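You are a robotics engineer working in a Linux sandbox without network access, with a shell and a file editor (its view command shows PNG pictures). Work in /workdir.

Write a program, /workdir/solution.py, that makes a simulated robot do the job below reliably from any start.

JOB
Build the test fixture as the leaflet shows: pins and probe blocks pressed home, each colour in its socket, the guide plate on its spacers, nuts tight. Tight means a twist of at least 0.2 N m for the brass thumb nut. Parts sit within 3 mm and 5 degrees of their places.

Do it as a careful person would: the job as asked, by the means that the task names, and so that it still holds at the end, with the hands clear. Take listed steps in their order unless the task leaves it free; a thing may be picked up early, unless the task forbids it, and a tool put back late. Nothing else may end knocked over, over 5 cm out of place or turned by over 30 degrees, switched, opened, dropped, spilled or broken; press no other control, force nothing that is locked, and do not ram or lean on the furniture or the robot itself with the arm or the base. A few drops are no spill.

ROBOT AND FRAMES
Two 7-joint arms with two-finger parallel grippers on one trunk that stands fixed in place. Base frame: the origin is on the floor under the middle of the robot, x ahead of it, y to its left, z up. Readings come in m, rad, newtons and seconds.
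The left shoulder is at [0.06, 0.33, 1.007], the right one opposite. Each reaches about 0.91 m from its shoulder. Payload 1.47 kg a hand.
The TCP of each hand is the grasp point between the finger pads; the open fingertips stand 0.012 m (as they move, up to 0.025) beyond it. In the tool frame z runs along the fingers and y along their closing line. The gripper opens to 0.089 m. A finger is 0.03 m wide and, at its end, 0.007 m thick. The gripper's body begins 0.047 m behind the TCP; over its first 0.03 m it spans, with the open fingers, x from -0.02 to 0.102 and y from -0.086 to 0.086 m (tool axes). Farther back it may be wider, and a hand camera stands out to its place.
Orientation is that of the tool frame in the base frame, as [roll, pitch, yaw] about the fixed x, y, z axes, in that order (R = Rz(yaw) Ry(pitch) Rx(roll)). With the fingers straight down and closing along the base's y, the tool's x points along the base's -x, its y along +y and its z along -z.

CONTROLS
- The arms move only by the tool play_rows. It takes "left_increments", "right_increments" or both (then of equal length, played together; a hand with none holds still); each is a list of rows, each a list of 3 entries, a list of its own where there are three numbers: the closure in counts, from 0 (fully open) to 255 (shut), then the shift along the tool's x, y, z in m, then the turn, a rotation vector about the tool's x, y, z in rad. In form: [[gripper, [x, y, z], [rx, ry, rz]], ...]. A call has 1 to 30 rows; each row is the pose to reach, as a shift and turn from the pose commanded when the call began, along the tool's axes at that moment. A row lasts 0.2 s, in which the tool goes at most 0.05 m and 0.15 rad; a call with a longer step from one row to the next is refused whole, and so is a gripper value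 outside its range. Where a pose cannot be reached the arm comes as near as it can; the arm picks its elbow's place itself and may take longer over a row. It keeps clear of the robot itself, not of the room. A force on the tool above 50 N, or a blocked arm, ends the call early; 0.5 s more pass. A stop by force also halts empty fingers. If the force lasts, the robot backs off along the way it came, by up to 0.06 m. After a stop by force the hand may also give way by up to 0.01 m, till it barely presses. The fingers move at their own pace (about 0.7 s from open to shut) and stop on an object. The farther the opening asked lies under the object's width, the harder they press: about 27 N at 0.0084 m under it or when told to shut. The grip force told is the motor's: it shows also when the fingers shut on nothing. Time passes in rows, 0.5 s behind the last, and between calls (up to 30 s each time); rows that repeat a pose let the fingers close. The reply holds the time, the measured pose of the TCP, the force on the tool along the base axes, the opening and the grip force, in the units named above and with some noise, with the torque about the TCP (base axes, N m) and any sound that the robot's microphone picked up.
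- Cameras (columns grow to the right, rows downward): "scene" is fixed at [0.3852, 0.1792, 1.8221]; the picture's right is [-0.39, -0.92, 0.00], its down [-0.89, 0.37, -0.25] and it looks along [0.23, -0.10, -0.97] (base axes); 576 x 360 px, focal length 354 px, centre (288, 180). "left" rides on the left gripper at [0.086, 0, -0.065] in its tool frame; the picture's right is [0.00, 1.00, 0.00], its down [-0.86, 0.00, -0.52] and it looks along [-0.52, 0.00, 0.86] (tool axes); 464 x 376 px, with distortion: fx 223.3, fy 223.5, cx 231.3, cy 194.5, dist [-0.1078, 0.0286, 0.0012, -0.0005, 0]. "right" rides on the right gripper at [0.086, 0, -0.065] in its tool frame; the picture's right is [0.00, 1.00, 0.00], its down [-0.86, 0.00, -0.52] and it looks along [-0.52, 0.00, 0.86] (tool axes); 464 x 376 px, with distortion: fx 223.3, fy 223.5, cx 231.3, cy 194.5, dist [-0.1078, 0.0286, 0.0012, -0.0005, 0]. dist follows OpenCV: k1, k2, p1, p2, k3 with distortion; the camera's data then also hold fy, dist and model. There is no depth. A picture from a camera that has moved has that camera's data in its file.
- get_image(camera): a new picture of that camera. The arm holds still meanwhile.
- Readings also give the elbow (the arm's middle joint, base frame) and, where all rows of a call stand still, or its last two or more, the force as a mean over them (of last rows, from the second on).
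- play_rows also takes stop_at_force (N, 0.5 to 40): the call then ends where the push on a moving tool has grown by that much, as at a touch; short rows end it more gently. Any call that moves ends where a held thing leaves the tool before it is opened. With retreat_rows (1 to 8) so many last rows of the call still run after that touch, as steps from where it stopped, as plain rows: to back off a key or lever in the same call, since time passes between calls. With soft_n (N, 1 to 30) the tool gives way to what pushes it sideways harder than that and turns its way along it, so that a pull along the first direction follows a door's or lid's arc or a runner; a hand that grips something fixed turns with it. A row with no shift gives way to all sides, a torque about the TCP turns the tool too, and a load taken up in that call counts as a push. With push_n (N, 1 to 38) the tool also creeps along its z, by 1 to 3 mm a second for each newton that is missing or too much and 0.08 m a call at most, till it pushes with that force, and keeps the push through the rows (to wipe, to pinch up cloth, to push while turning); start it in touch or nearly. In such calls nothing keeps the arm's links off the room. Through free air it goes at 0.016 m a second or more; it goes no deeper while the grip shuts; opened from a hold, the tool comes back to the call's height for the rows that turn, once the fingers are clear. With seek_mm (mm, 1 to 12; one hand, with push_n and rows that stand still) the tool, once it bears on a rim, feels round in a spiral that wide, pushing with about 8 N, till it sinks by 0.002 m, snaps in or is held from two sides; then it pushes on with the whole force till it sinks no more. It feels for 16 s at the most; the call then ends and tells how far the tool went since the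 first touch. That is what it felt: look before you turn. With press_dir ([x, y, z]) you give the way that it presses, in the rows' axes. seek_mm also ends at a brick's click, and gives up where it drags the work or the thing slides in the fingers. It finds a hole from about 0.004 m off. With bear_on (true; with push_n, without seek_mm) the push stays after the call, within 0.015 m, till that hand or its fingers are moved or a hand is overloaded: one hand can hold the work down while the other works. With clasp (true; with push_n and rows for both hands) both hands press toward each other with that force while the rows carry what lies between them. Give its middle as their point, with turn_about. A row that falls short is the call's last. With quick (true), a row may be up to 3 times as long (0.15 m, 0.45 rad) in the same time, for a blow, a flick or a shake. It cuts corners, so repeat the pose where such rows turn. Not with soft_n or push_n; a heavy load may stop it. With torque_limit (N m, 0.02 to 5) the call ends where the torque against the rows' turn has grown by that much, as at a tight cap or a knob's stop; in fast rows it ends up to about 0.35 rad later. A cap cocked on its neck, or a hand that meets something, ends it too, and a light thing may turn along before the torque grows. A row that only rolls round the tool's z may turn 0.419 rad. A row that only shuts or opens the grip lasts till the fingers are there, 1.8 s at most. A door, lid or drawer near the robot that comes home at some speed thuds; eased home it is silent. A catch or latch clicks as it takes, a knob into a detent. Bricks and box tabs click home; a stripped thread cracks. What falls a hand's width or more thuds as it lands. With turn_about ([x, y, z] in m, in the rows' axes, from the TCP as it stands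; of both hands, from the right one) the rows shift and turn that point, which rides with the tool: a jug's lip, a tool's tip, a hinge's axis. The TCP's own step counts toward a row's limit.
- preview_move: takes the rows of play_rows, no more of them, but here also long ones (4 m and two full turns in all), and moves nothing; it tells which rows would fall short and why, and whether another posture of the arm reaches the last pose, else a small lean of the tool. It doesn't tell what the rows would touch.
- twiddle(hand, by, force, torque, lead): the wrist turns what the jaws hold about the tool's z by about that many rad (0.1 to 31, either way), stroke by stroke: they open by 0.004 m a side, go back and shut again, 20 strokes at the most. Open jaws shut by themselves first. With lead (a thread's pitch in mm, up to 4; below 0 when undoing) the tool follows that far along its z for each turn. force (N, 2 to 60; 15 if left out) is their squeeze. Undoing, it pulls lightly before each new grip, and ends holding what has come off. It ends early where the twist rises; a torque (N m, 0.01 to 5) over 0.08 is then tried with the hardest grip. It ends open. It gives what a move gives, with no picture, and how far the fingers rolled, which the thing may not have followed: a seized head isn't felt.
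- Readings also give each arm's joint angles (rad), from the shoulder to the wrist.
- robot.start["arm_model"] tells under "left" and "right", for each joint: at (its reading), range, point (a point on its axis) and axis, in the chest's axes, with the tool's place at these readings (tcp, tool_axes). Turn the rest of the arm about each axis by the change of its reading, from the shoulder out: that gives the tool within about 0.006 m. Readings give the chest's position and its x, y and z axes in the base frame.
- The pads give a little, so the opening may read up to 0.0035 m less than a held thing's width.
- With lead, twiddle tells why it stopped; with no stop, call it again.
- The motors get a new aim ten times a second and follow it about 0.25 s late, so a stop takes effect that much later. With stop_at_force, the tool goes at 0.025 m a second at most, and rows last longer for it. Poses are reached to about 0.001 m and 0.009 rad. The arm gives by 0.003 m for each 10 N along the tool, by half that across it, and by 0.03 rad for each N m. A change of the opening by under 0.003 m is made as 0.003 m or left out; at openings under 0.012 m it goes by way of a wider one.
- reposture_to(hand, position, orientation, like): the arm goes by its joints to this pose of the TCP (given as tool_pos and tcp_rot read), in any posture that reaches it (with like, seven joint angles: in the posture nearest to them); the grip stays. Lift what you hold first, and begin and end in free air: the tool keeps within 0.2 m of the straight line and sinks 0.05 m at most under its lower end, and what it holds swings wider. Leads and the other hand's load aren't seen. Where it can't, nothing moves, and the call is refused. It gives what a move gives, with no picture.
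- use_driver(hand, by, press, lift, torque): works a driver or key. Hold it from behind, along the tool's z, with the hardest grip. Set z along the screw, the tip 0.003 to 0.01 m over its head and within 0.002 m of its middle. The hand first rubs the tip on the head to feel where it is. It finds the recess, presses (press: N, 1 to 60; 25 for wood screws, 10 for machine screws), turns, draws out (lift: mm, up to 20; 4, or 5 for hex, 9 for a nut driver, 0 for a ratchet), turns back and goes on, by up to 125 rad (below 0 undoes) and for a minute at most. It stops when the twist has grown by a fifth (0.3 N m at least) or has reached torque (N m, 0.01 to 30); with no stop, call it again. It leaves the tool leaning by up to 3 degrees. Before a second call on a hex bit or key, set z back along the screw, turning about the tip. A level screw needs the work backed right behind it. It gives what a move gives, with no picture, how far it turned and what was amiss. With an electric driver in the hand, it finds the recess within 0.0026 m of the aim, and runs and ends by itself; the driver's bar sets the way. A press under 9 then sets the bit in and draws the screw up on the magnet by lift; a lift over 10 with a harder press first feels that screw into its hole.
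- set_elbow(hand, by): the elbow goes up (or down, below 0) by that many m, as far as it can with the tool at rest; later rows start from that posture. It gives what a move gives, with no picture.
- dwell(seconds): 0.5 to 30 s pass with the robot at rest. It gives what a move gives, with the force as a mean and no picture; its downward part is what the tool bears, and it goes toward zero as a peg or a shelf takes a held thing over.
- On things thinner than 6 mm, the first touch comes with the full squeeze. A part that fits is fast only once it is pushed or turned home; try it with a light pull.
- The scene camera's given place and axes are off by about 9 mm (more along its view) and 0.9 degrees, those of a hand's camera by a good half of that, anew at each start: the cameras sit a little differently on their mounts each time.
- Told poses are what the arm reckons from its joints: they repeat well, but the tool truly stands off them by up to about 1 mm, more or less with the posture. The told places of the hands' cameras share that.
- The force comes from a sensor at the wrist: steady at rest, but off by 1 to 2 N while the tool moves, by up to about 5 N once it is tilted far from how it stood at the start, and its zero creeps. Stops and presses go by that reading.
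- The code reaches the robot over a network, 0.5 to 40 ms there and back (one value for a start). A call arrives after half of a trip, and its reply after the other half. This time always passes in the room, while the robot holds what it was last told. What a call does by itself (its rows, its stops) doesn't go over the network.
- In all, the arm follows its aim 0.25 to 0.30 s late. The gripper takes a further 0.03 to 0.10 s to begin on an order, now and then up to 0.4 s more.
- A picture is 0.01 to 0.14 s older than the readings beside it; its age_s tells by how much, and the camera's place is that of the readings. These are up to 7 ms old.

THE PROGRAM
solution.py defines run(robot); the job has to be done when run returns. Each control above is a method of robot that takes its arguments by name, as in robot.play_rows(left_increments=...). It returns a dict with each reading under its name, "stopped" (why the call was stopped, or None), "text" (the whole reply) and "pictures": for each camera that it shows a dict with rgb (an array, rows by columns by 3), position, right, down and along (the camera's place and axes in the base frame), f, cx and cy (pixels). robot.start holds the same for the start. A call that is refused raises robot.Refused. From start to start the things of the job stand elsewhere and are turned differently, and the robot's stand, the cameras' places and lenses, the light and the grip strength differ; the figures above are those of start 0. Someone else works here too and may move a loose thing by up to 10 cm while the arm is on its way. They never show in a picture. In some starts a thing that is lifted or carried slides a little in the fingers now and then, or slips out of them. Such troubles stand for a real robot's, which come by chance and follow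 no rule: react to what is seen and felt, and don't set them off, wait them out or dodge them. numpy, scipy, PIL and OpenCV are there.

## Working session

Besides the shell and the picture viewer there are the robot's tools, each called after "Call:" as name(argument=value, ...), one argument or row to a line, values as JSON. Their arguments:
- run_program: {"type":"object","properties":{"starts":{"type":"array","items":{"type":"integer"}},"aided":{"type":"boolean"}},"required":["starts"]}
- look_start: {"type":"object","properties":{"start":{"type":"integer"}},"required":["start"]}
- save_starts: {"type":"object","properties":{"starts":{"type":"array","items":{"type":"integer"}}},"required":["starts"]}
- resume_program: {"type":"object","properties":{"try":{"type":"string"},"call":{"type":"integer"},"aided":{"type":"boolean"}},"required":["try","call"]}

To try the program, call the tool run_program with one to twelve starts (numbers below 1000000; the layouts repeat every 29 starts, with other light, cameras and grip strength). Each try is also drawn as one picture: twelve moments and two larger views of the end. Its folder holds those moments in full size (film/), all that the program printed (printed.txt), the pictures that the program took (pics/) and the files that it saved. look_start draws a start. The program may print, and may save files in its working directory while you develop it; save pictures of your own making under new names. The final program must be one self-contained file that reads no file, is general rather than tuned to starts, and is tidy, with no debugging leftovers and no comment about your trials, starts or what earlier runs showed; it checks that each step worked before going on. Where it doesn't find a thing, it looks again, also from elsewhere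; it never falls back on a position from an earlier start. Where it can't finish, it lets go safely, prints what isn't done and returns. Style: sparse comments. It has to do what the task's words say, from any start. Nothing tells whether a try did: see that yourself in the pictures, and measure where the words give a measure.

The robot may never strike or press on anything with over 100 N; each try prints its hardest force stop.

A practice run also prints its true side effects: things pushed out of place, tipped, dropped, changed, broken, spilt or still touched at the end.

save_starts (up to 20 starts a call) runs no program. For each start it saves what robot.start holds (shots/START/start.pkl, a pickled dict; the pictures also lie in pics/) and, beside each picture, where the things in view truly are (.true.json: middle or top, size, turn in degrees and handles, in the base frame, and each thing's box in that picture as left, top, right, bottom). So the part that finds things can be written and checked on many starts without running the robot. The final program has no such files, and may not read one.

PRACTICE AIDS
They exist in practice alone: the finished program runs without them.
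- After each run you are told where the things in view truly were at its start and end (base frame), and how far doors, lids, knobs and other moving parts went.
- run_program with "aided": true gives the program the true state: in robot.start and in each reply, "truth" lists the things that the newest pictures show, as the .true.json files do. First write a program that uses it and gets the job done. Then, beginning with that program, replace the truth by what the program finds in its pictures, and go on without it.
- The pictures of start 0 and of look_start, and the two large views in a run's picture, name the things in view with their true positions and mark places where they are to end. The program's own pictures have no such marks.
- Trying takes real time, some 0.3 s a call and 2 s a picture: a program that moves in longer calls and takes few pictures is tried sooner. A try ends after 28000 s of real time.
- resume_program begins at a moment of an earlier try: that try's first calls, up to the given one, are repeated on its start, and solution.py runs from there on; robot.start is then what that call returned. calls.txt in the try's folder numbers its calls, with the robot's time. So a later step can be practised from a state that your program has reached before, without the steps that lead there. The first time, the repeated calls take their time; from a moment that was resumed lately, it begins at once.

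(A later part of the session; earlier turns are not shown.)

View /workdir/runs/041_start107/film.png

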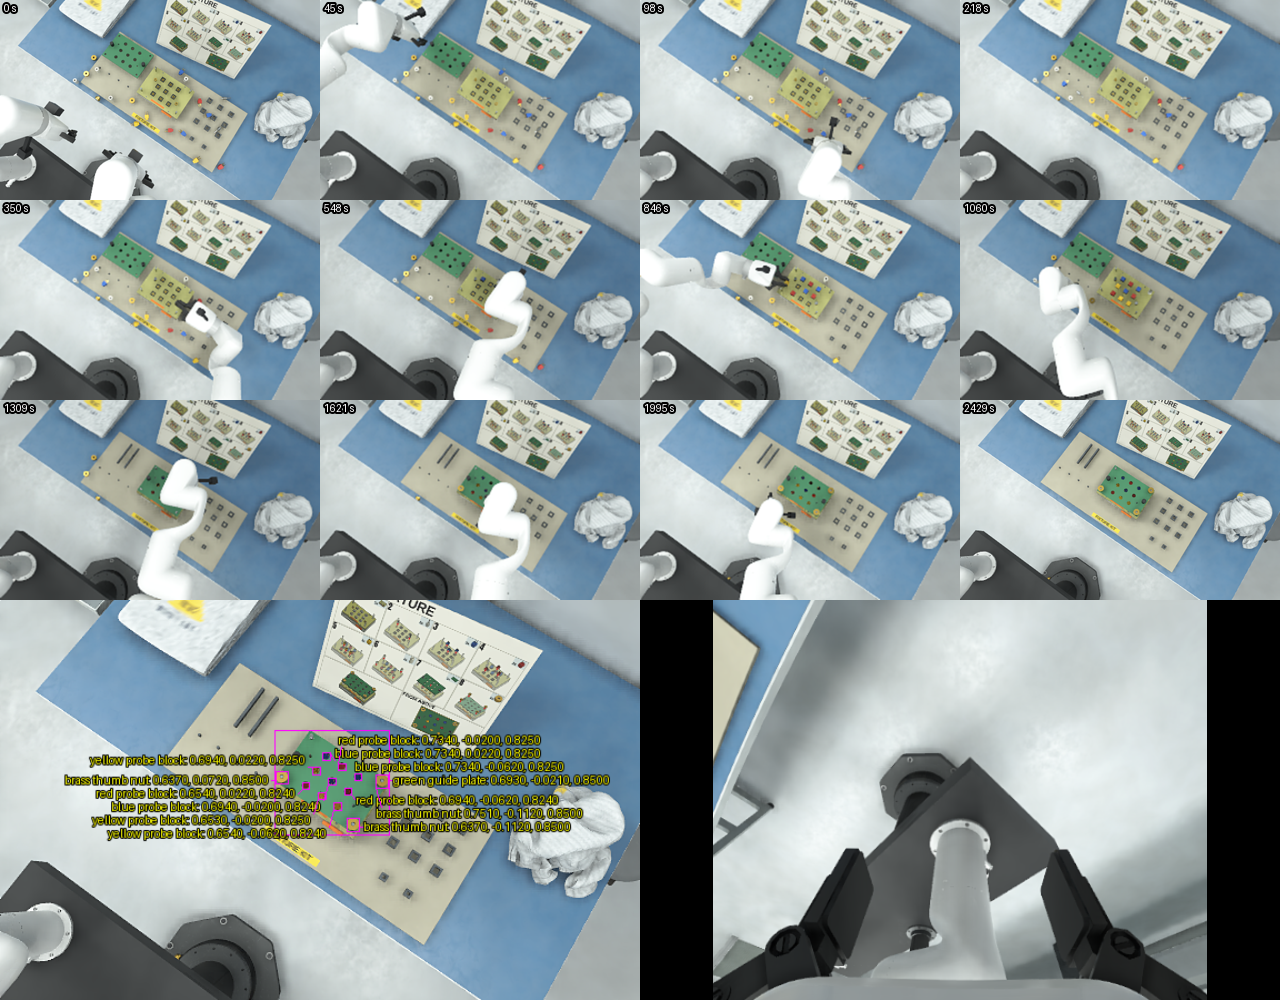

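```bash
cd /workdir && wc -l src/*.py
```

```text
    88 src/a_base.py
    77 src/b_shape.py
    66 src/c_hand.py
   186 src/d_view.py
   288 src/e_arm.py
   184 src/f_parts.py
   147 src/g_survey.py
   251 src/h_scene.py
   282 src/i_plan.py
   367 src/j_work.py
    25 src/k_run.py
  1961 total
```

```bash
cd /workdir && cat src/j_work.py
```

```text
# ---- Handling the parts

HOVER = 45 * MM
LEAD = 1.25 * MM
NUT_OPENING, NUT_HOME = 34 * MM, 46
FIRM_TORQUE, LEAST_TORQUE = 0.32, 0.25


def approach(scene, plan):
    """Brings the open hand down around the part, and tells whether it got there."""
    arm, part, hold = plan.arm, plan.part, plan.skew @ plan.hold
    back = way_back(part.pose @ hold)
    scene.use(arm)
    if not arm.travel(shifted(part.pose @ hold, HOVER * back), scene.terrain(), plan.opening):
        return False
    seen = scene.confirm(part, arm.look())
    if seen is None or apart(seen.place, part.place) > 4 * MM:
        return False
    part.pose = shifted(part.pose, (seen.place - part.place) * [1, 1, 0])
    tool = part.pose @ hold
    arm.move(shifted(tool, 32 * MM * back))
    if arm.move(tool, stop_at_force=5):
        arm.move(shifted(arm.pose, 0.7 * MM * back))
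    log('   approach off', ((arm.pose - tool)[:3, 3] * 1e3).round(1))
    return (arm.pose - tool)[:3, 3] @ back < 2.5 * MM


def withdraw(arm, way=HOVER):
    arm.move(shifted(arm.aim, way * way_back(arm.aim)))
    if arm.off_aim() > 3:
        arm.settle()


def holding(plan):
    return abs(plan.arm.opening - plan.width) < min(3.5 * MM, plan.width / 2)


def take(scene, plan):
    """Grips the part and lifts it, or rakes it into the open; tells whether the hand now holds it."""
    arm, part = plan.arm, plan.part
    if approach(scene, plan):
        if plan.rake is not None:
            start = arm.pose
            arm.move(shifted(arm.aim, plan.rake), stop_at_force=6)
            part.pose = shifted(part.pose, 0.8 * (arm.pose - start)[:3, 3])
        else:
            arm.set_grip(plan.width - 9 * MM)
            if holding(plan):
                part.pose = part.pose @ plan.skew
                slip = (inverse(part.pose @ plan.hold) @ arm.pose)[:3, 3] * [1, 0, 1]
                plan.hold = plan.hold @ motion(slip)
                arm.load = carry(inverse(plan.hold), part.form.hull)
                scene.loose.remove(part)
                withdraw(arm, 25 * MM)
                return True
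            part.sure = False
            arm.set_grip(plan.opening)
    withdraw(arm)
    return False


def hold_seen(plan, view):
    """The hold as the hand's camera shows it, given the height at which the part was gripped."""
    part, inside = plan.part, copy(view)
    inside.carrier = part.pose @ plan.hold
    spread = spread_of(1.5, 0.15, 1.5 if part.form.square else 3, 2)
    seen = fit(part.shape, part.pose, [inside], (8, 5, 3, 2, 1), spread)
    share = agreement(part.shape, seen, [inside])[0]
    keep('hand', view, Part(part.name, view.carrier @ inverse(plan.hold)), [])
    log('   in hand', ((view.carrier @ inverse(inside.carrier) @ (seen - part.pose))[:3, 3] * 1e3).round(1), (twist(seen @ inverse(part.pose)) / DEG).round(1), round(share, 2))
    return inverse(seen) @ inside.carrier if share > 0.8 * part.form.enough else plan.hold


def bear_down(arm, tool, steps, depth):
    """Takes steps of a push (N) and a sway (mm) around the tool pose, till a snap or this height over that pose."""
    idle, snaps, across = arm.force, arm.snaps, np.cross(tool[:3, 1], UP)
    for push, x, y in steps:
        force = arm.force - idle
        step = (tool - arm.pose)[:3, 3] + (x * across + y * tool[:3, 1] + 0.3 * force) * MM
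        step[2] = np.clip(0.7 * (force[2] - push), -5, 3) * MM
        aim = nudged(arm.aim, np.r_[step, 0.7 * twist(tool @ inverse(arm.pose))])
        if arm.play([aim] * 2) or arm.snaps > snaps or arm.pose[2, 3] < tool[2, 3] + depth:
            break
        log('      lean', (twist(arm.pose @ inverse(tool)) / DEG).round(1))


def press(arm, tool):
    """Pushes towards the tool pose till something snaps in, swaying because it only does so when straight."""
    sway = 0, 0, 1.5, 3, 0, -1.5, -3, 0
    bear_down(arm, tool, [*product([19], (0, 0, 0) + sway, [0]), *product([30], sway, [0])], -8 * MM)


def lower(plan):
    """Lets the held part down into its berth, and tells whether it got there."""
    arm, berth, tool, snaps = plan.arm, plan.berth, plan.target @ plan.hold, plan.arm.snaps

    def above():
        return (arm.pose - tool)[2, 3] / MM

    def beneath():
        return shifted(tool, (arm.pose - tool)[:3, 3] * [1, 1, 0])
    arm.move(shifted(tool, (berth.sink + 5 * MM) * UP))
    arm.settle()
    arm.move(shifted(tool, -6 * MM * UP), stop_at_force=4)
    log('   lowered', round(above(), 1), ((arm.pose - tool)[:2, 3] * 1e3).round(1))
    if not berth.home:
        return above() < 6 and holding(plan)
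    if plan.form is PIN:
        if above() > 7:
            spiral = heading(np.arange(14) * 1.2) * np.linspace(0, 2.6, 14)[:, None]
            bear_down(arm, tool, [(berth.force, x, y) for x, y, _ in spiral], 6.3 * MM)
            log('   felt', round(above(), 1), ((arm.pose - tool)[:2, 3] * 1e3).round(1))
        if above() < 8.5 and holding(plan):
            press(arm, beneath())
        arm.play([shifted(arm.pose, MM * UP)] * 2)
    elif (plan.form is BLOCK or above() > max(3, berth.sink / MM - 8)) and arm.snaps == snaps and holding(plan):
        arm.play([arm.aim] * 3, push_n=berth.force, press_dir=(-arm.pose[2, :3]).tolist(), seek_mm=3)
    for _ in range(4):
        if 3 < above() < berth.sink / MM - 9 and holding(plan):
            arm.move(shifted(beneath(), -4 * MM * UP), stop_at_force=6)
    log('   pressed', round(above(), 1), ((arm.pose - tool)[:2, 3] * 1e3).round(1), arm.snaps - snaps)
    plan.part.fast = arm.snaps > snaps
    return plan.part.fast or above() < (1.2 if plan.form in SHOULDERS else 3) and holding(plan)


def let_go(scene, plan, pose):
    arm, part = plan.arm, plan.part
    arm.set_grip(plan.width + 8 * MM)
    arm.load = arm.load[:0]
    part.pose = pose = shifted(pose, -max(plan.terrain.gap(pose, part.form.skin, 0), 0) * UP)
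    scene.loose.append(part)
    withdraw(arm)
    seen = scene.confirm(part, arm.look())
    part.fresh = part.fast or seen is not None
    if seen and not part.fast:
        part.pose = shifted(pose, (seen.place - part.place) * [1, 1, 0])


def deliver(scene, plan):
    """Carries the held part to its berth, or to another if need be; tells whether it got there."""
    arm, part, failures = plan.arm, plan.part, []
    for _ in range(7):
        above = shifted(plan.target @ plan.hold, (plan.berth.sink + 12 * MM) * UP)
        arrived = holding(plan) and arm.travel(above, plan.terrain)
        if not holding(plan):
            break
        view, planned, change = arm.look(), plan.target @ plan.hold, np.eye(4)
        plan.hold = hold_seen(plan, view)
        arm.load = carry(inverse(plan.hold), part.form.hull)
        if plan.target[2, 3] > scene.fixture[2, 3]:
            change = scene.follow_fixture(view, [(part.shape, arm.pose @ inverse(plan.hold))])
        plan.target = change @ plan.target
        tool = plan.target @ plan.hold
        as_planned = distance(planned, tool) < 0.5 and offset(planned, tool) < 6 * MM
        if arrived and as_planned and distance(arm.aim, view.carrier) < 0.5:
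            if lower(plan):
                let_go(scene, plan, plan.target)
                return True
            if not holding(plan):
                break
            failures.append(plan.target)
            withdraw(arm, plan.berth.sink + 12 * MM)
        revised = Plan(scene, part, plan.seat)
        revised.consider({arm: np.zeros(1)}, plan.hold[None], plan.width, [plan.opening], failures)
        plan = revised if revised.arm else plan
        log('   revised', round(revised.cost, 1), plan.target[:3, 3])
    put_back(scene, plan)
    return False


def put_back(scene, plan):
    """Returns the held part to where it lay, or looks for it where it has fallen."""
    arm = plan.arm
    plan.berth, plan.target = Berth(plan.part.pose[None]), plan.part.pose
    above = shifted(plan.target @ plan.hold, 20 * MM * UP)
    if not any(not holding(plan) or arm.travel(above, scene.terrain()) for _ in range(3)):
        raise Unfinished(f'a {plan.part.name} could not be put back')
    if holding(plan):
        lower(plan)
        let_go(scene, plan, arm.pose @ inverse(plan.hold))
    else:
        arm.load, arm.aim, place = arm.load[:0], arm.pose, (arm.pose @ inverse(plan.hold))[:3, 3]
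        withdraw(arm)
        scene.search_around(place, plan.part.name)


def press_home(scene, part, seat):
    """Presses on the shoulder of a part that stands loose in its seat, and tells whether it is now home."""
    gap, height = np.array(SHOULDERS[part.form]) * MM
    pitches = np.arange(-15, 16, 5)
    holds = hold_at(gap, pitches, 0 * pitches, -7 * np.abs(np.tan(pitches * DEG)))
    tools = shifted(scene.at(*seat, 0), height * UP) @ pairings(part.form.turns, holds)
    terrain, opening = scene.terrain([part]), gap + (14 if part.form is PIN else 0) * MM
    costs = crowding(terrain, tools, opening) + 25 * angle(tools[:, :3, 2], -UP) ** 2
    costs = {arm: costs + arm.strain(tools) + arm.parked + 0.03 * distance(arm.aim, tools) for arm in scene.arms}
    arm = min(costs, key=lambda arm: costs[arm].min())
    tool, snaps = tools[costs[arm].argmin()], arm.snaps
    scene.use(arm)
    if not arm.travel(shifted(tool, 35 * MM * UP), scene.terrain(), opening):
        return False
    tool = scene.follow_fixture(arm.look()) @ tool
    if offset(tool, arm.pose) > 6 * MM:
        return False
    arm.move(shifted(tool, 25 * MM * UP))
    if not arm.move(shifted(tool, 8 * MM * UP), stop_at_force=4) and arm.settle():
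        arm.set_grip(0 if part.form is PIN else gap)
        press(arm, tool)
        log('   shoulder', round((arm.pose - tool)[2, 3] * 1e3, 1), arm.snaps - snaps)
        part.fast = arm.snaps > snaps or abs(arm.pose[2, 3] - tool[2, 3]) < 2 * MM and arm.force[2] > 20
        arm.play([shifted(arm.pose, MM * UP)] * 2, [arm.grip, opening])
    withdraw(arm, 40 * MM)
    return part.fast


def stance(scene, nut):
    """The arm and hold that run the nut down soonest, the turns between which they work, and the turn of a row."""
    turns, terrain, width, options = np.arange(0, 720, 5), scene.terrain([nut]), 2 * NUT.half[1], []
    for pitch in (0, 6, -6, 12, -12, 18, -18, 24, -24):
        hold = hold_at(width, pitch, 0, 5 - 15 * abs(np.sin(pitch * DEG)))
        tools = motion(np.r_[nut.place[:2], scene.fixture[2, 3] + NUT_HOME * MM]) @ about(UP, -turns) @ hold
        free = np.tile(crowding(terrain, tools[:72], NUT_OPENING) < HOPELESS, 2)
        for arm in scene.arms:
            ends = np.flatnonzero(np.r_[True, ~free | (arm.strain(tools) > 0.8), True])
            longest = np.diff(ends).argmax()
            first, last = ends[longest] * 5 * DEG, min(ends[longest + 1] - 2, ends[longest] + 62) * 5 * DEG
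            step = 0.14 if pitch else 0.4
            if last > first + 0.3:
                cost = 4 / (last - first) + 0.4 / step + 0.2 * arm.parked + 0.03 * abs(pitch)
                options.append((cost, arm, hold, first, last, step))
    if not options:
        raise Unfinished('a nut is out of reach')
    return min(options, key=lambda option: option[0])[1:]


def tighten(scene, nut, stud):
    """Turns the nut in strokes till it resists, then to its torque; tells whether it is tight."""
    arm, hold, first, last, step = stance(scene, nut)
    log('>> stance', arm.name, np.round([angle(hold[:3, 2], -UP) / DEG, first, last], 2))
    centre, turn, total, torque = nut.place.copy(), first, 0.0, FIRM_TORQUE

    def tool(turn, start=None):
        return motion(centre - (0 if start is None else LEAD * (turn - start) / (2 * np.pi)) * UP, -turn * UP) @ hold

    def between(start, end):
        return np.linspace(start, end, int(abs(end - start) / step) + 2)[1:]
    scene.use(arm)
    arm.travel(shifted(tool(first), HOVER * UP), scene.terrain(), NUT_OPENING)
    scene.follow_fixture(arm.look())
    centre[:2] = scene.at(*stud, 0)[:2, 3]
    tight = False
    if not arm.travel(shifted(tool(first), 25 * MM * UP), scene.terrain()):
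        return False
    if not arm.move(tool(first), stop_at_force=6) or arm.pose[2, 3] < tool(first)[2, 3] + 3 * MM:
        while total < 22 * np.pi and not tight:
            rows = [arm.aim, *paced(straight(arm.aim, tool(turn))), *map(tool, [*between(turn, first), first, first])]
            arm.play(rows, [NUT_OPENING] * (len(rows) - 1) + [0])
            if abs(arm.opening - 2 * NUT.half[1]) > 4 * MM:
                break
            resisted = arm.play([tool(each, first) for each in between(first, last)], torque_limit=0.13)
            middle = (first + last) / 2
            turn = middle - twist(arm.pose @ inverse(tool(middle)))[2]
            total += max(turn - first, 0.5)
            centre[2] = max(centre[2] - LEAD * (turn - first) / (2 * np.pi), scene.fixture[2, 3] + NUT_HOME * MM)
            if resisted or total > 15 * np.pi:
                tight = 'rose to the torque' in (arm.twiddle(by=0.6, lead=LEAD / MM, torque=torque) or '')
                torque = max(torque - 0.02, LEAST_TORQUE)  # a weak grip slips before the firm torque
        arm.set_grip(NUT_OPENING)
    withdraw(arm)
    nut.pose = motion(centre)
    log('   turns', round(total / 6.283, 2), tight)
    return tight


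def seated(scene, part, seat):
    off = inverse(scene.at(*seat, SEATS[part.form][0])) @ part.pose
    upright = abs(off[2, 2]) if part.form.reversible else off[2, 2]
    height, lean = {PLATE: (3, 2), SPACER: (4, 12)}.get(part.form, (10, 12))
    return np.linalg.norm(off[:2, 3]) < 3.5 * MM and abs(off[2, 3]) < height * MM and upright > np.cos(lean * DEG)


# ---- The job

def carry_out(scene, plan):
    for part in scene.loose:
        part.fresh = False
    log('>> plan', plan.part.name, ((plan.part.place - scene.fixture[:3, 3]) * 1e3).round(), describe(plan))
    return plan.arm is not None and take(scene, plan) and deliver(scene, plan)


def set_aside(scene, lead):
    """Carries a part to an open spot on the tray."""
    for failures in range(3):
        scene.examine(lead)
        lead = min(scene.loose, key=lambda part: apart(part.place, lead.place) + (not part.fresh), default=lead)
        if not lead.fresh or carry_out(scene, Plan(scene, lead, None, failures).choose()):
            return


def clear_ahead(scene, steps):
    """Sets aside the parts that would be hard to get at once the fixture has grown."""
    def near(part):
        x, y, _ = carry(inverse(scene.fixture), part.place)[0] / MM
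        return x > -100 and abs(y) < 175 and part.form is not PLATE
    for lead in filter(near, list(scene.loose)):
        if lead in scene.loose and lead.name == 'unknown':
            scene.examine(lead)
    for part in filter(near, list(scene.loose)):
        turn = max((k for k, (name, _) in enumerate(steps) if name == part.name), default=0)
        if part in scene.loose and turn > 1:
            future = copy(scene)
            future.fitted = [Part(name, scene.at(*seat, SEATS[FORMS[name]][0])) for name, seat in steps[:turn]]
            takings = Plan(future, part, steps[turn][1]).pickings()[0]
            ease = min(np.min(taking, initial=HOPELESS) for taking in takings.values())
            log('   ahead', part.name, ((part.place - scene.fixture[:3, 3]) * 1e3).round(), round(ease, 1))
            if ease > 4:
                set_aside(scene, part)


def fit_part(scene, name, seat):
    """Brings a part of this name into the seat, move by move, and makes it fast."""
    failures = cleared = 0
    for _ in range(18):
        for lead in list(filter(scene.aboard, scene.loose)):
            if lead in scene.loose and not lead.sure:
                scene.examine(lead)
        part = scene.find(name, scene.at(*seat, 0)[:3, 3])
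        if seated(scene, part, seat):
            fasten = {PIN: press_home, BLOCK: press_home, NUT: tighten}.get(part.form)
            if part.fast or fasten is None or fasten(scene, part, seat):
                scene.loose.remove(part)
                scene.fitted.append(part)
                return
            part.fresh, failures = False, failures + 1
            if part.form is NUT and failures > 4:
                break
            if part.form is NUT or failures % 3:
                continue
        plan = Plan(scene, part, seat, failures).choose()
        hindrances = [other for other in scene.loose if other is not part and other.form is not PLATE
                      and (scene.aboard(other) or plan.cost > 24 and apart(other.place, part.place) < 65 * MM)]
        if hindrances and cleared < 3:
            set_aside(scene, min(hindrances, key=lambda other: apart(other.place, part.place)))
            cleared += 1
        elif not carry_out(scene, plan):
            scene.mishaps += [part.place] * (plan.rake is None)
            failures += 1
    raise Unfinished(f'a {name} could not be fitted')


def steps_of(colours):
    blocks = [(colour + ' block', socket) for colour in COLOURS for socket, shown in zip(SOCKETS, colours)
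              if shown == colour]
    return ([('pin', bush) for bush in BUSHES] + blocks + [('spacer', stud) for stud in STUDS]
            + [('plate', (0, 0))] + [('nut', stud) for stud in STUDS])


def assemble(scene, steps):
    """Works through the steps, taking each off the list when it is done."""
    clear_ahead(scene, steps)
    while steps:
        snapshot(scene, len(scene.fitted))
        fit_part(scene, *steps[0])
        steps.pop(0)
    snapshot(scene, len(scene.fitted))
    for nut, stud in zip([part for part in scene.fitted if part.form is NUT], STUDS):
        if not any(tighten(scene, nut, stud) for _ in range(2)):
            raise Unfinished('a nut did not stay tight')
```

```bash
cd /workdir && cat src/a_base.py src/b_shape.py src/f_parts.py
```

```text
"""Builds the test fixture: pins, probe blocks, spacers, guide plate and thumb nuts."""
from contextlib import suppress
from copy import copy
from functools import cache
from itertools import product

import cv2
import numpy as np
from scipy.ndimage import maximum_filter1d
from scipy.spatial.transform import Rotation

MM = 0.001
CELL = 4 * MM
DEG = np.pi / 180
X, Y, UP = np.eye(3)


# ---- Vectors and poses (4 x 4 matrices), singly or in arrays

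def unit(v):
    return v / np.maximum(np.linalg.norm(v, axis=-1, keepdims=True), 1e-12)


def dot(a, b):
    return np.sum(a * b, -1)


def angle(a, b):
    return np.arccos(np.clip(dot(a, b), -1, 1))


def apart(a, b):
    """The level distance between places."""
    return np.linalg.norm((a - b)[..., :2], axis=-1)


def heading(yaw):
    yaw = np.asarray(yaw, float)
    return np.stack([np.cos(yaw), np.sin(yaw), 0 * yaw], -1)


def bearing(v):
    return np.arctan2(v[..., 1], v[..., 0])


def wrap(turn, period=2 * np.pi):
    return (turn + period / 2) % period - period / 2


def grid(*ranges):
    return np.stack(np.meshgrid(*ranges, indexing='ij'), -1).reshape(-1, len(ranges))


def frame(x, z, origin=0.0):
    x, z, origin = np.broadcast_arrays(x, z, origin)
    pose = np.zeros(x.shape[:-1] + (4, 4))
    pose[..., :3, :] = np.stack([x, np.cross(z, x), z, origin], -1)
    pose[..., 3, 3] = 1
    return pose


def motion(shift=0.0, turn=(0.0, 0.0, 0.0)):
    shift, turn = np.broadcast_arrays(np.asarray(shift, float), np.asarray(turn, float))
    axes = Rotation.from_rotvec(turn.reshape(-1, 3).copy()).as_matrix().reshape(turn.shape + (3,))
    return frame(axes[..., 0], axes[..., 2], shift)


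def inverse(pose):
    back = pose.copy()
    back[..., :3, :3] = np.swapaxes(pose[..., :3, :3], -1, -2)
    back[..., :3, 3] = -dot(back[..., :3, :3], pose[..., None, :3, 3])
    return back


def carry(pose, points):
    return points @ np.swapaxes(pose[..., :3, :3], -1, -2) + pose[..., None, :3, 3]


def shifted(pose, by):
    return motion(by) @ pose


def offset(a, b):
    return apart(a[..., :3, 3], b[..., :3, 3])


def twist(pose):
    return Rotation.from_matrix(pose[..., :3, :3]).as_rotvec()
# ---- Shapes

def box(x, y, half_x, half_y, bottom, top, bore=0):
    return 0, x, y, half_x, half_y, bottom, top, bore


def rod(x, y, radius, bottom, top, bore=0):
    return 1, x, y, radius, radius, bottom, top, bore


class Shape:
    """Upright boxes and rods, given in mm, with their edges sampled about every `step` mm."""

    def __init__(self, prisms, step=2.0, marks=(), shiny=False):
        self.prisms, self.step, self.shiny = list(prisms), step * MM, shiny
        table = np.array(self.prisms, float)
        self.round = table[:, 0] > 0
        self.middle = np.c_[table[:, 1:3], table[:, 5:7].mean(1)] * MM
        self.half = np.c_[table[:, 3:5], (table[:, 6] - table[:, 5]) / 2] * MM
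        self.edges = np.concatenate([self._edges(*p) for p in self.prisms + list(marks)])
        square = np.tile(grid((-1, 1), (-1, 1), [0]), (3, 1))
        rings = np.where(self.round[:, None, None], heading(np.arange(12) * 30 * DEG), square)
        self.corners = self.middle[:, None] + np.concatenate([rings + UP, rings - UP], 1) * self.half[:, None]

    def _line(self, a, b):
        count = max(1, round(np.linalg.norm(b - a) / self.step))
        ends = np.linspace(a, b, count + 1)
        return np.stack([ends[:-1], ends[1:]], 1)

    def _edges(self, is_round, *sizes):
        x, y, half_x, half_y, bottom, top, bore = np.array(sizes) * MM
        lines = []
        for half in [(half_x, half_y, 0)] + [(bore, bore, 0)] * int(bore > 0):
            if is_round:
                count = max(4, round(2 * np.pi * half[0] / self.step))
                ring = heading(np.linspace(0, 2 * np.pi, count + 1)) * half + [x, y, 0]
            else:
                ring = np.array([[1, 1, 0], [-1, 1, 0], [-1, -1, 0], [1, -1, 0], [1, 1, 0]]) * half + [x, y, 0]
            for a, b in zip(ring, ring[1:]):
                lines += [self._line(a + z * UP, b + z * UP) for z in {bottom, top}]
                if not is_round and half[0] != bore and top > bottom:
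                    lines.append(self._line(a + bottom * UP, a + top * UP))
        return np.concatenate(lines)

    def outline(self, eye):
        """The pieces of edge, and of streaks on shiny rods, that an eye at this place in the shape's frame sees."""
        lines = [self.edges]
        for middle, half in zip(self.middle[self.round], self.half[self.round]):
            across = np.linspace(-1, 1, 1 + int(np.ceil(half[0] / (2 * MM))) if self.shiny else 2)
            sides = heading(bearing(eye - middle) + np.arcsin(across)) * half[0]
            limb = self._line(middle - half * UP, middle + half * UP)
            lines += [limb + side for side in sides]
        lines = np.concatenate(lines)
        return lines[~self.hides(lines.mean(1), eye)]

    def hides(self, points, eye, grow=-0.4 * MM):
        start = points[:, None] - self.middle
        ray = eye - points[:, None] + 1e-9
        half = np.maximum(self.half + grow, 1e-5)
        mid, span = -start / ray, half / np.abs(ray)
        if self.round.any():
            flat = dot(ray[..., :2], ray[..., :2])
            near = -dot(start[..., :2], ray[..., :2]) / flat
            chord = near ** 2 - (dot(start[..., :2], start[..., :2]) - half[:, 0] ** 2) / flat
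            mid[:, self.round, :2] = near[:, self.round, None]
            span[:, self.round, :2] = (np.sign(chord) * np.sqrt(np.abs(chord)))[:, self.round, None]
        return (np.minimum((mid + span).min(-1), 1) > np.maximum((mid - span).max(-1), 0)).any(1)

    def skin(self, step):
        points = []
        for is_round, middle, half in zip(self.round, self.middle, self.half):
            cube = grid(*[np.linspace(-1, 1, int(np.ceil(2 * h / step)) + 1) for h in half])
            cube = cube[np.abs(cube).max(1) > 0.999]
            if is_round:
                cube[:, :2] = unit(cube[:, :2]) * np.abs(cube[:, :2]).max(1, keepdims=True)
            points.append(middle + cube * half)
        return np.concatenate(points)
# ---- Recognising the loose parts

class Form:
    """A kind of part. Its z axis points up when it is fitted; `order` is its symmetry about that axis.

    `enough` is the share of its edges that a picture must confirm, `tilts` are the angles at which it may rest.
    """

    def __init__(self, prisms, enough, tilts, order=24, shiny=False, reversible=False, marks=(), step=1.5, handle=0):
        self.enough, self.tilts, self.square, self.reversible = enough, tilts, order < 24, reversible
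        self.still_there = max(0.2, 0.72 * enough)
        self.shape, self.sketch = Shape(prisms, step, marks), Shape(prisms, step + 1, marks, shiny)
        self.skin, self.hull = self.shape.skin(4 * MM), self.shape.skin(13 * MM)
        self.handle, self.half = self.shape.middle[handle], self.shape.half[handle]
        self.foot, self.head = -self.skin[:, 2].min(), self.skin[:, 2].max()
        self.emphasis = np.array([2 if shiny else 1, 1])
        self.turns = motion(0, np.arange(order)[:, None] * 2 * np.pi / order * UP)


BLOCK = Form([box(0, 0, 9, 9, -8, 8), box(0, 0, 6, 6, -16, -8)]
             + [rod(x, y, 0.9, 8, 23) for x, y in grid((-4.5, 4.5), (-4.5, 4.5))], 0.25, (0, 65, 95), order=4)
PIN = Form([rod(0, 0, 7, -7, 7), rod(0, 0, 2.9, -16.2, -7), rod(0, 0, 2.1, 7, 28.2)], 0.15, (0, 90), shiny=True)
SPACER = Form([rod(0, 0, 8.7, -16, 16, 4.5)], 0.4, (0, 90), reversible=True)
NUT = Form([rod(0, 0, 12.6, -3, 8, 4), rod(0, 0, 8, -8, -3, 4.2)], 0.38, (0, 47, 90, 180))
HOLES = [rod(x, y, size, 6, 6) for places, size in ((SOCKETS, 8.3), (STUDS, 4.8), (BUSHES, 3.5)) for x, y in places]
PLATE = Form([box(0, 0, 70, 105, 0, 6), rod(0, 92, 8.9, 6, 28), rod(0, -92, 8.9, 6, 28)], 0.4, (0,), order=2,
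             step=4, handle=1, marks=HOLES)
COLOURS = 'blue', 'red', 'yellow'
FORMS = {'pin': PIN, 'blue block': BLOCK, 'red block': BLOCK, 'yellow block': BLOCK, 'spacer': SPACER, 'nut': NUT,
         'plate': PLATE, 'unknown': NUT}


class Part:
    """A part is `sure` once seen from close by, `fresh` till a hand moves things again, and `fast` when snapped in."""

    def __init__(self, name, pose, share=0.0, merit=0.0, sure=False):
        self.name, self.pose, self.share, self.merit, self.sure = name, pose, share, merit, sure
        self.form = FORMS[name]
        self.shape = self.form.shape
        self.fresh = self.fast = False

    @property
    def place(self):
        return self.pose[:3, 3]


def hues(colours):
    red, green, blue = np.moveaxis(colours / (colours.max(-1, keepdims=True) + 10), -1, 0)
    return {'red': red - np.maximum(green, blue), 'green': green - np.maximum(red, blue),
            'blue': blue - np.maximum(red, green), 'yellow': np.minimum(red, green) - blue}


def named(form, pose, views):
    """What a part of this form is called, going by its colour; None where the colour rules it out."""
    inside = carry(pose, grid(*[(-0.55, 0, 0.55)] * 3) * form.half)
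    colours = np.concatenate([sample(view.rgb, view.project(inside)) for view in views])
    tones = {name: np.median(tone) for name, tone in hues(colours).items()}
    colour = max(COLOURS, key=tones.get)
    if form is BLOCK:
        return colour + ' block' if tones[colour] > 0.25 else None
    if form is NUT:
        return 'nut' if tones['yellow'] > 0.15 else None
    return None if tones[colour] > 0.3 else 'pin' if form is PIN else 'spacer'


class Evidence:
    """The edges around a spot in a few views, with those of known bodies toned down."""

    def __init__(self, spot, masks, solids):
        self.spot, self.views, self.solids = spot, list(masks), solids
        self.narrow = [view.soft * (1 - np.float32(0.65) * mask) for view, mask in masks.items()]
        self.wide = [blur(field, 0.35 / np.linalg.norm(view.eye - spot)) for view, field in zip(masks, self.narrow)]

    def support(self, form, poses, fields):
        """For poses close to the first: the confirmed and the whole length of the edges across and along the form."""
        found = length = 0.0
        for view, field in zip(self.views, fields):
            lines = view.outline(form.sketch, poses[0], self.solids)
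            kinds = np.eye(2)[np.int32(np.abs(lines[:, 0, 2] - lines[:, 1, 2]) > 1e-5)]
            middles, normals, lengths = view.trace(carry(poses, lines.reshape(-1, 3)).reshape(len(poses), -1, 2, 3))
            found, length = found + view.response(field, middles, normals) * lengths @ kinds, length + lengths @ kinds
        return found, length

    def merits(self, form, poses, fields):
        found, length = self.support(form, poses, fields)
        return (found - 0.08 * length) @ form.emphasis

    def rate(self, form, pose):
        """The share of edges confirmed, held down by the weaker of the two kinds, and a merit to compare forms by."""
        found, length = np.array(self.support(form, pose[None], self.narrow))[:, 0]
        share = (found.sum() / (length.sum() + 10) + ((found + 2) / (length + 10)).min()) / 2
        return share, found.sum() - 0.2 * length.sum()

    def guesses(self, form, terrain):
        """Resting poses near the spot, the most promising first."""
        yaws = np.arange(0, 180 if form.reversible else 360, 20)
        angles = [grid(yaws if tilt % 180 else yaws[:5 if form.square else 1], [tilt], [0]) for tilt in form.tilts]
        places, found = self.spot + np.r_[[0 * UP], level_shifts(18, 3)], []
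        for turn in Rotation.from_euler('ZYZ', np.concatenate(angles), degrees=True).as_rotvec():
            poses = terrain.rested(shifted(motion(0, turn), places), form.hull)
            merits = self.merits(form, poses, self.wide)
            found.append((merits.max(), poses[merits.argmax()]))
        return [pose for _, pose in sorted(found, key=lambda f: -f[0])]

    def refine(self, form, pose, spread, terrain=None, axes=np.eye(6)):
        """Tries poses at random around the best so far; with a terrain they rest on it."""
        def tried(trials):
            trials = trials @ axes
            if not form.square:
                trials[:, 3:] -= np.outer(trials[:, 3:] @ pose[:3, 2], pose[:3, 2])
            poses = nudged(pose, trials)
            return poses if terrain is None else shifted(terrain.rested(poses, form.skin), trials[:, :3] * UP)
        random, mean = np.random.default_rng(0), np.zeros(6)
        for fields in [self.wide] * 3 + [self.narrow] * 4:
            trials = mean + np.r_[[0 * mean], random.standard_normal((100, 6))] * spread
            best = trials[np.argsort(-self.merits(form, tried(trials), fields))[:10]]
            mean, spread = best.mean(0), 0.8 * best.std(0) + 0.2 * spread
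        return tried(mean[None])[0]

    def resting(self, form, guess, terrain):
        """The better of a level and a leaning pose near the guess."""
        leant = self.refine(form, guess, spread_of(2.5, 0.7, 13, 8), terrain)
        level = self.refine(form, levelled(form, leant), spread_of(1.5, 0.3, 0, 4), terrain)
        return level if self.rate(form, level)[1] > 0.9 * self.rate(form, leant)[1] else leant

    def identify(self, terrain, hints):
        """The part that explains these edges best, if any does well enough. Hints need not rest on the terrain."""
        parts = [self.part(hint.form, self.refine(hint.form, hint.pose, spread_of(1.5, 2.5, 6, 6)), hint.sure, 0.85)
                 for hint in hints]
        for form in (BLOCK, NUT, SPACER, PIN):
            if any(named(form, motion(self.spot + shift), self.views) for shift in level_shifts(18, 6)):
                guesses = [guess for guess in self.guesses(form, terrain)[:6] if named(form, guess, self.views)]
                parts += [self.part(form, self.resting(form, guess, terrain)) for guess in guesses[:3]]
        return max(filter(None, parts), key=lambda part: part.merit, default=None)

    def part(self, form, pose, known=False, credit=1.0):
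        name, (share, merit) = named(form, pose, self.views), self.rate(form, pose)
        plausible = name and share > (form.still_there if known else form.enough)
        return Part(name, pose, share, credit * merit, known) if plausible else None


def levelled(form, pose):
    """The nearest pose in which the part stands or lies flat."""
    axis = pose[:3, 2]
    if abs(axis[2]) > 0.75:
        return frame(unit(pose[:3, 0] * [1, 1, 0]), UP * np.sign(axis[2]), pose[:3, 3])
    return frame(UP, unit(axis * [1, 1, 0]), pose[:3, 3])


def knottiness(view, mask):
    """How much the edges outside the mask look like small things rather than lines."""
    field = view.soft * (1 - mask)
    strength = np.linalg.norm(field, axis=-1)
    return blur(strength ** 2, 4) - np.linalg.norm(blur(field * strength[..., None], 4), axis=-1)


def detect(views, points, terrain, bodies, hints=()):
    """Parts at the hints and over the points that the bodies do not account for, and the spots that remain unclear."""
    masks = {view: view.accounted(bodies + [(view.fingers, view.carrier)]) for view in views}
    solids = [(Shape(shape.prisms[:1], 500), pose) for shape, pose in bodies if shape in (FIXTURE, PLATE.shape)]
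    points = np.vstack([hint.place for hint in hints] + [points])
    pixels = {view: view.project(points) for view in views}
    weights = {view: view.shows(points, solids, 8) * (0.25 / np.linalg.norm(points - view.eye, axis=1)) ** 4
               for view in views}
    knots = {view: sample(knottiness(view, masks[view]), pixels[view]) for view in views}
    parts, untried = [], np.ones(len(points))
    while len(parts) < 70:
        signs = sum(weights[view] * knots[view] for view in views) / (sum(weights.values()) + 0.1)
        signs[:len(hints)] = 9
        index = (signs * untried).argmax()
        if signs[index] * untried[index] < 0.12:
            break
        spot = points[index]
        near = [view for view in sorted(views, key=lambda v: -weights[v][index])[:3] if weights[view][index]]
        evidence = Evidence(spot, {view: masks[view] for view in near}, solids)
        part = evidence.identify(terrain, hints[index:index + 1]) if near else None
        log(f'      spot {signs[index]:.2f}', ((spot - bodies[0][1][:3, 3]) * 1e3).round(), part and (part.name, round(part.share, 2)))
        untried[np.linalg.norm(points - spot, axis=1) < (8 if part else 18) * MM] = 0
        parts.append(part or Part('unknown', motion(spot)))
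        for view in views:
            if part and view.shows(part.place[None], border=-30)[0]:
                masks[view] |= view.accounted([(part.shape, part.pose)])
                knots[view] = sample(knottiness(view, masks[view]), pixels[view])
    return parts
```

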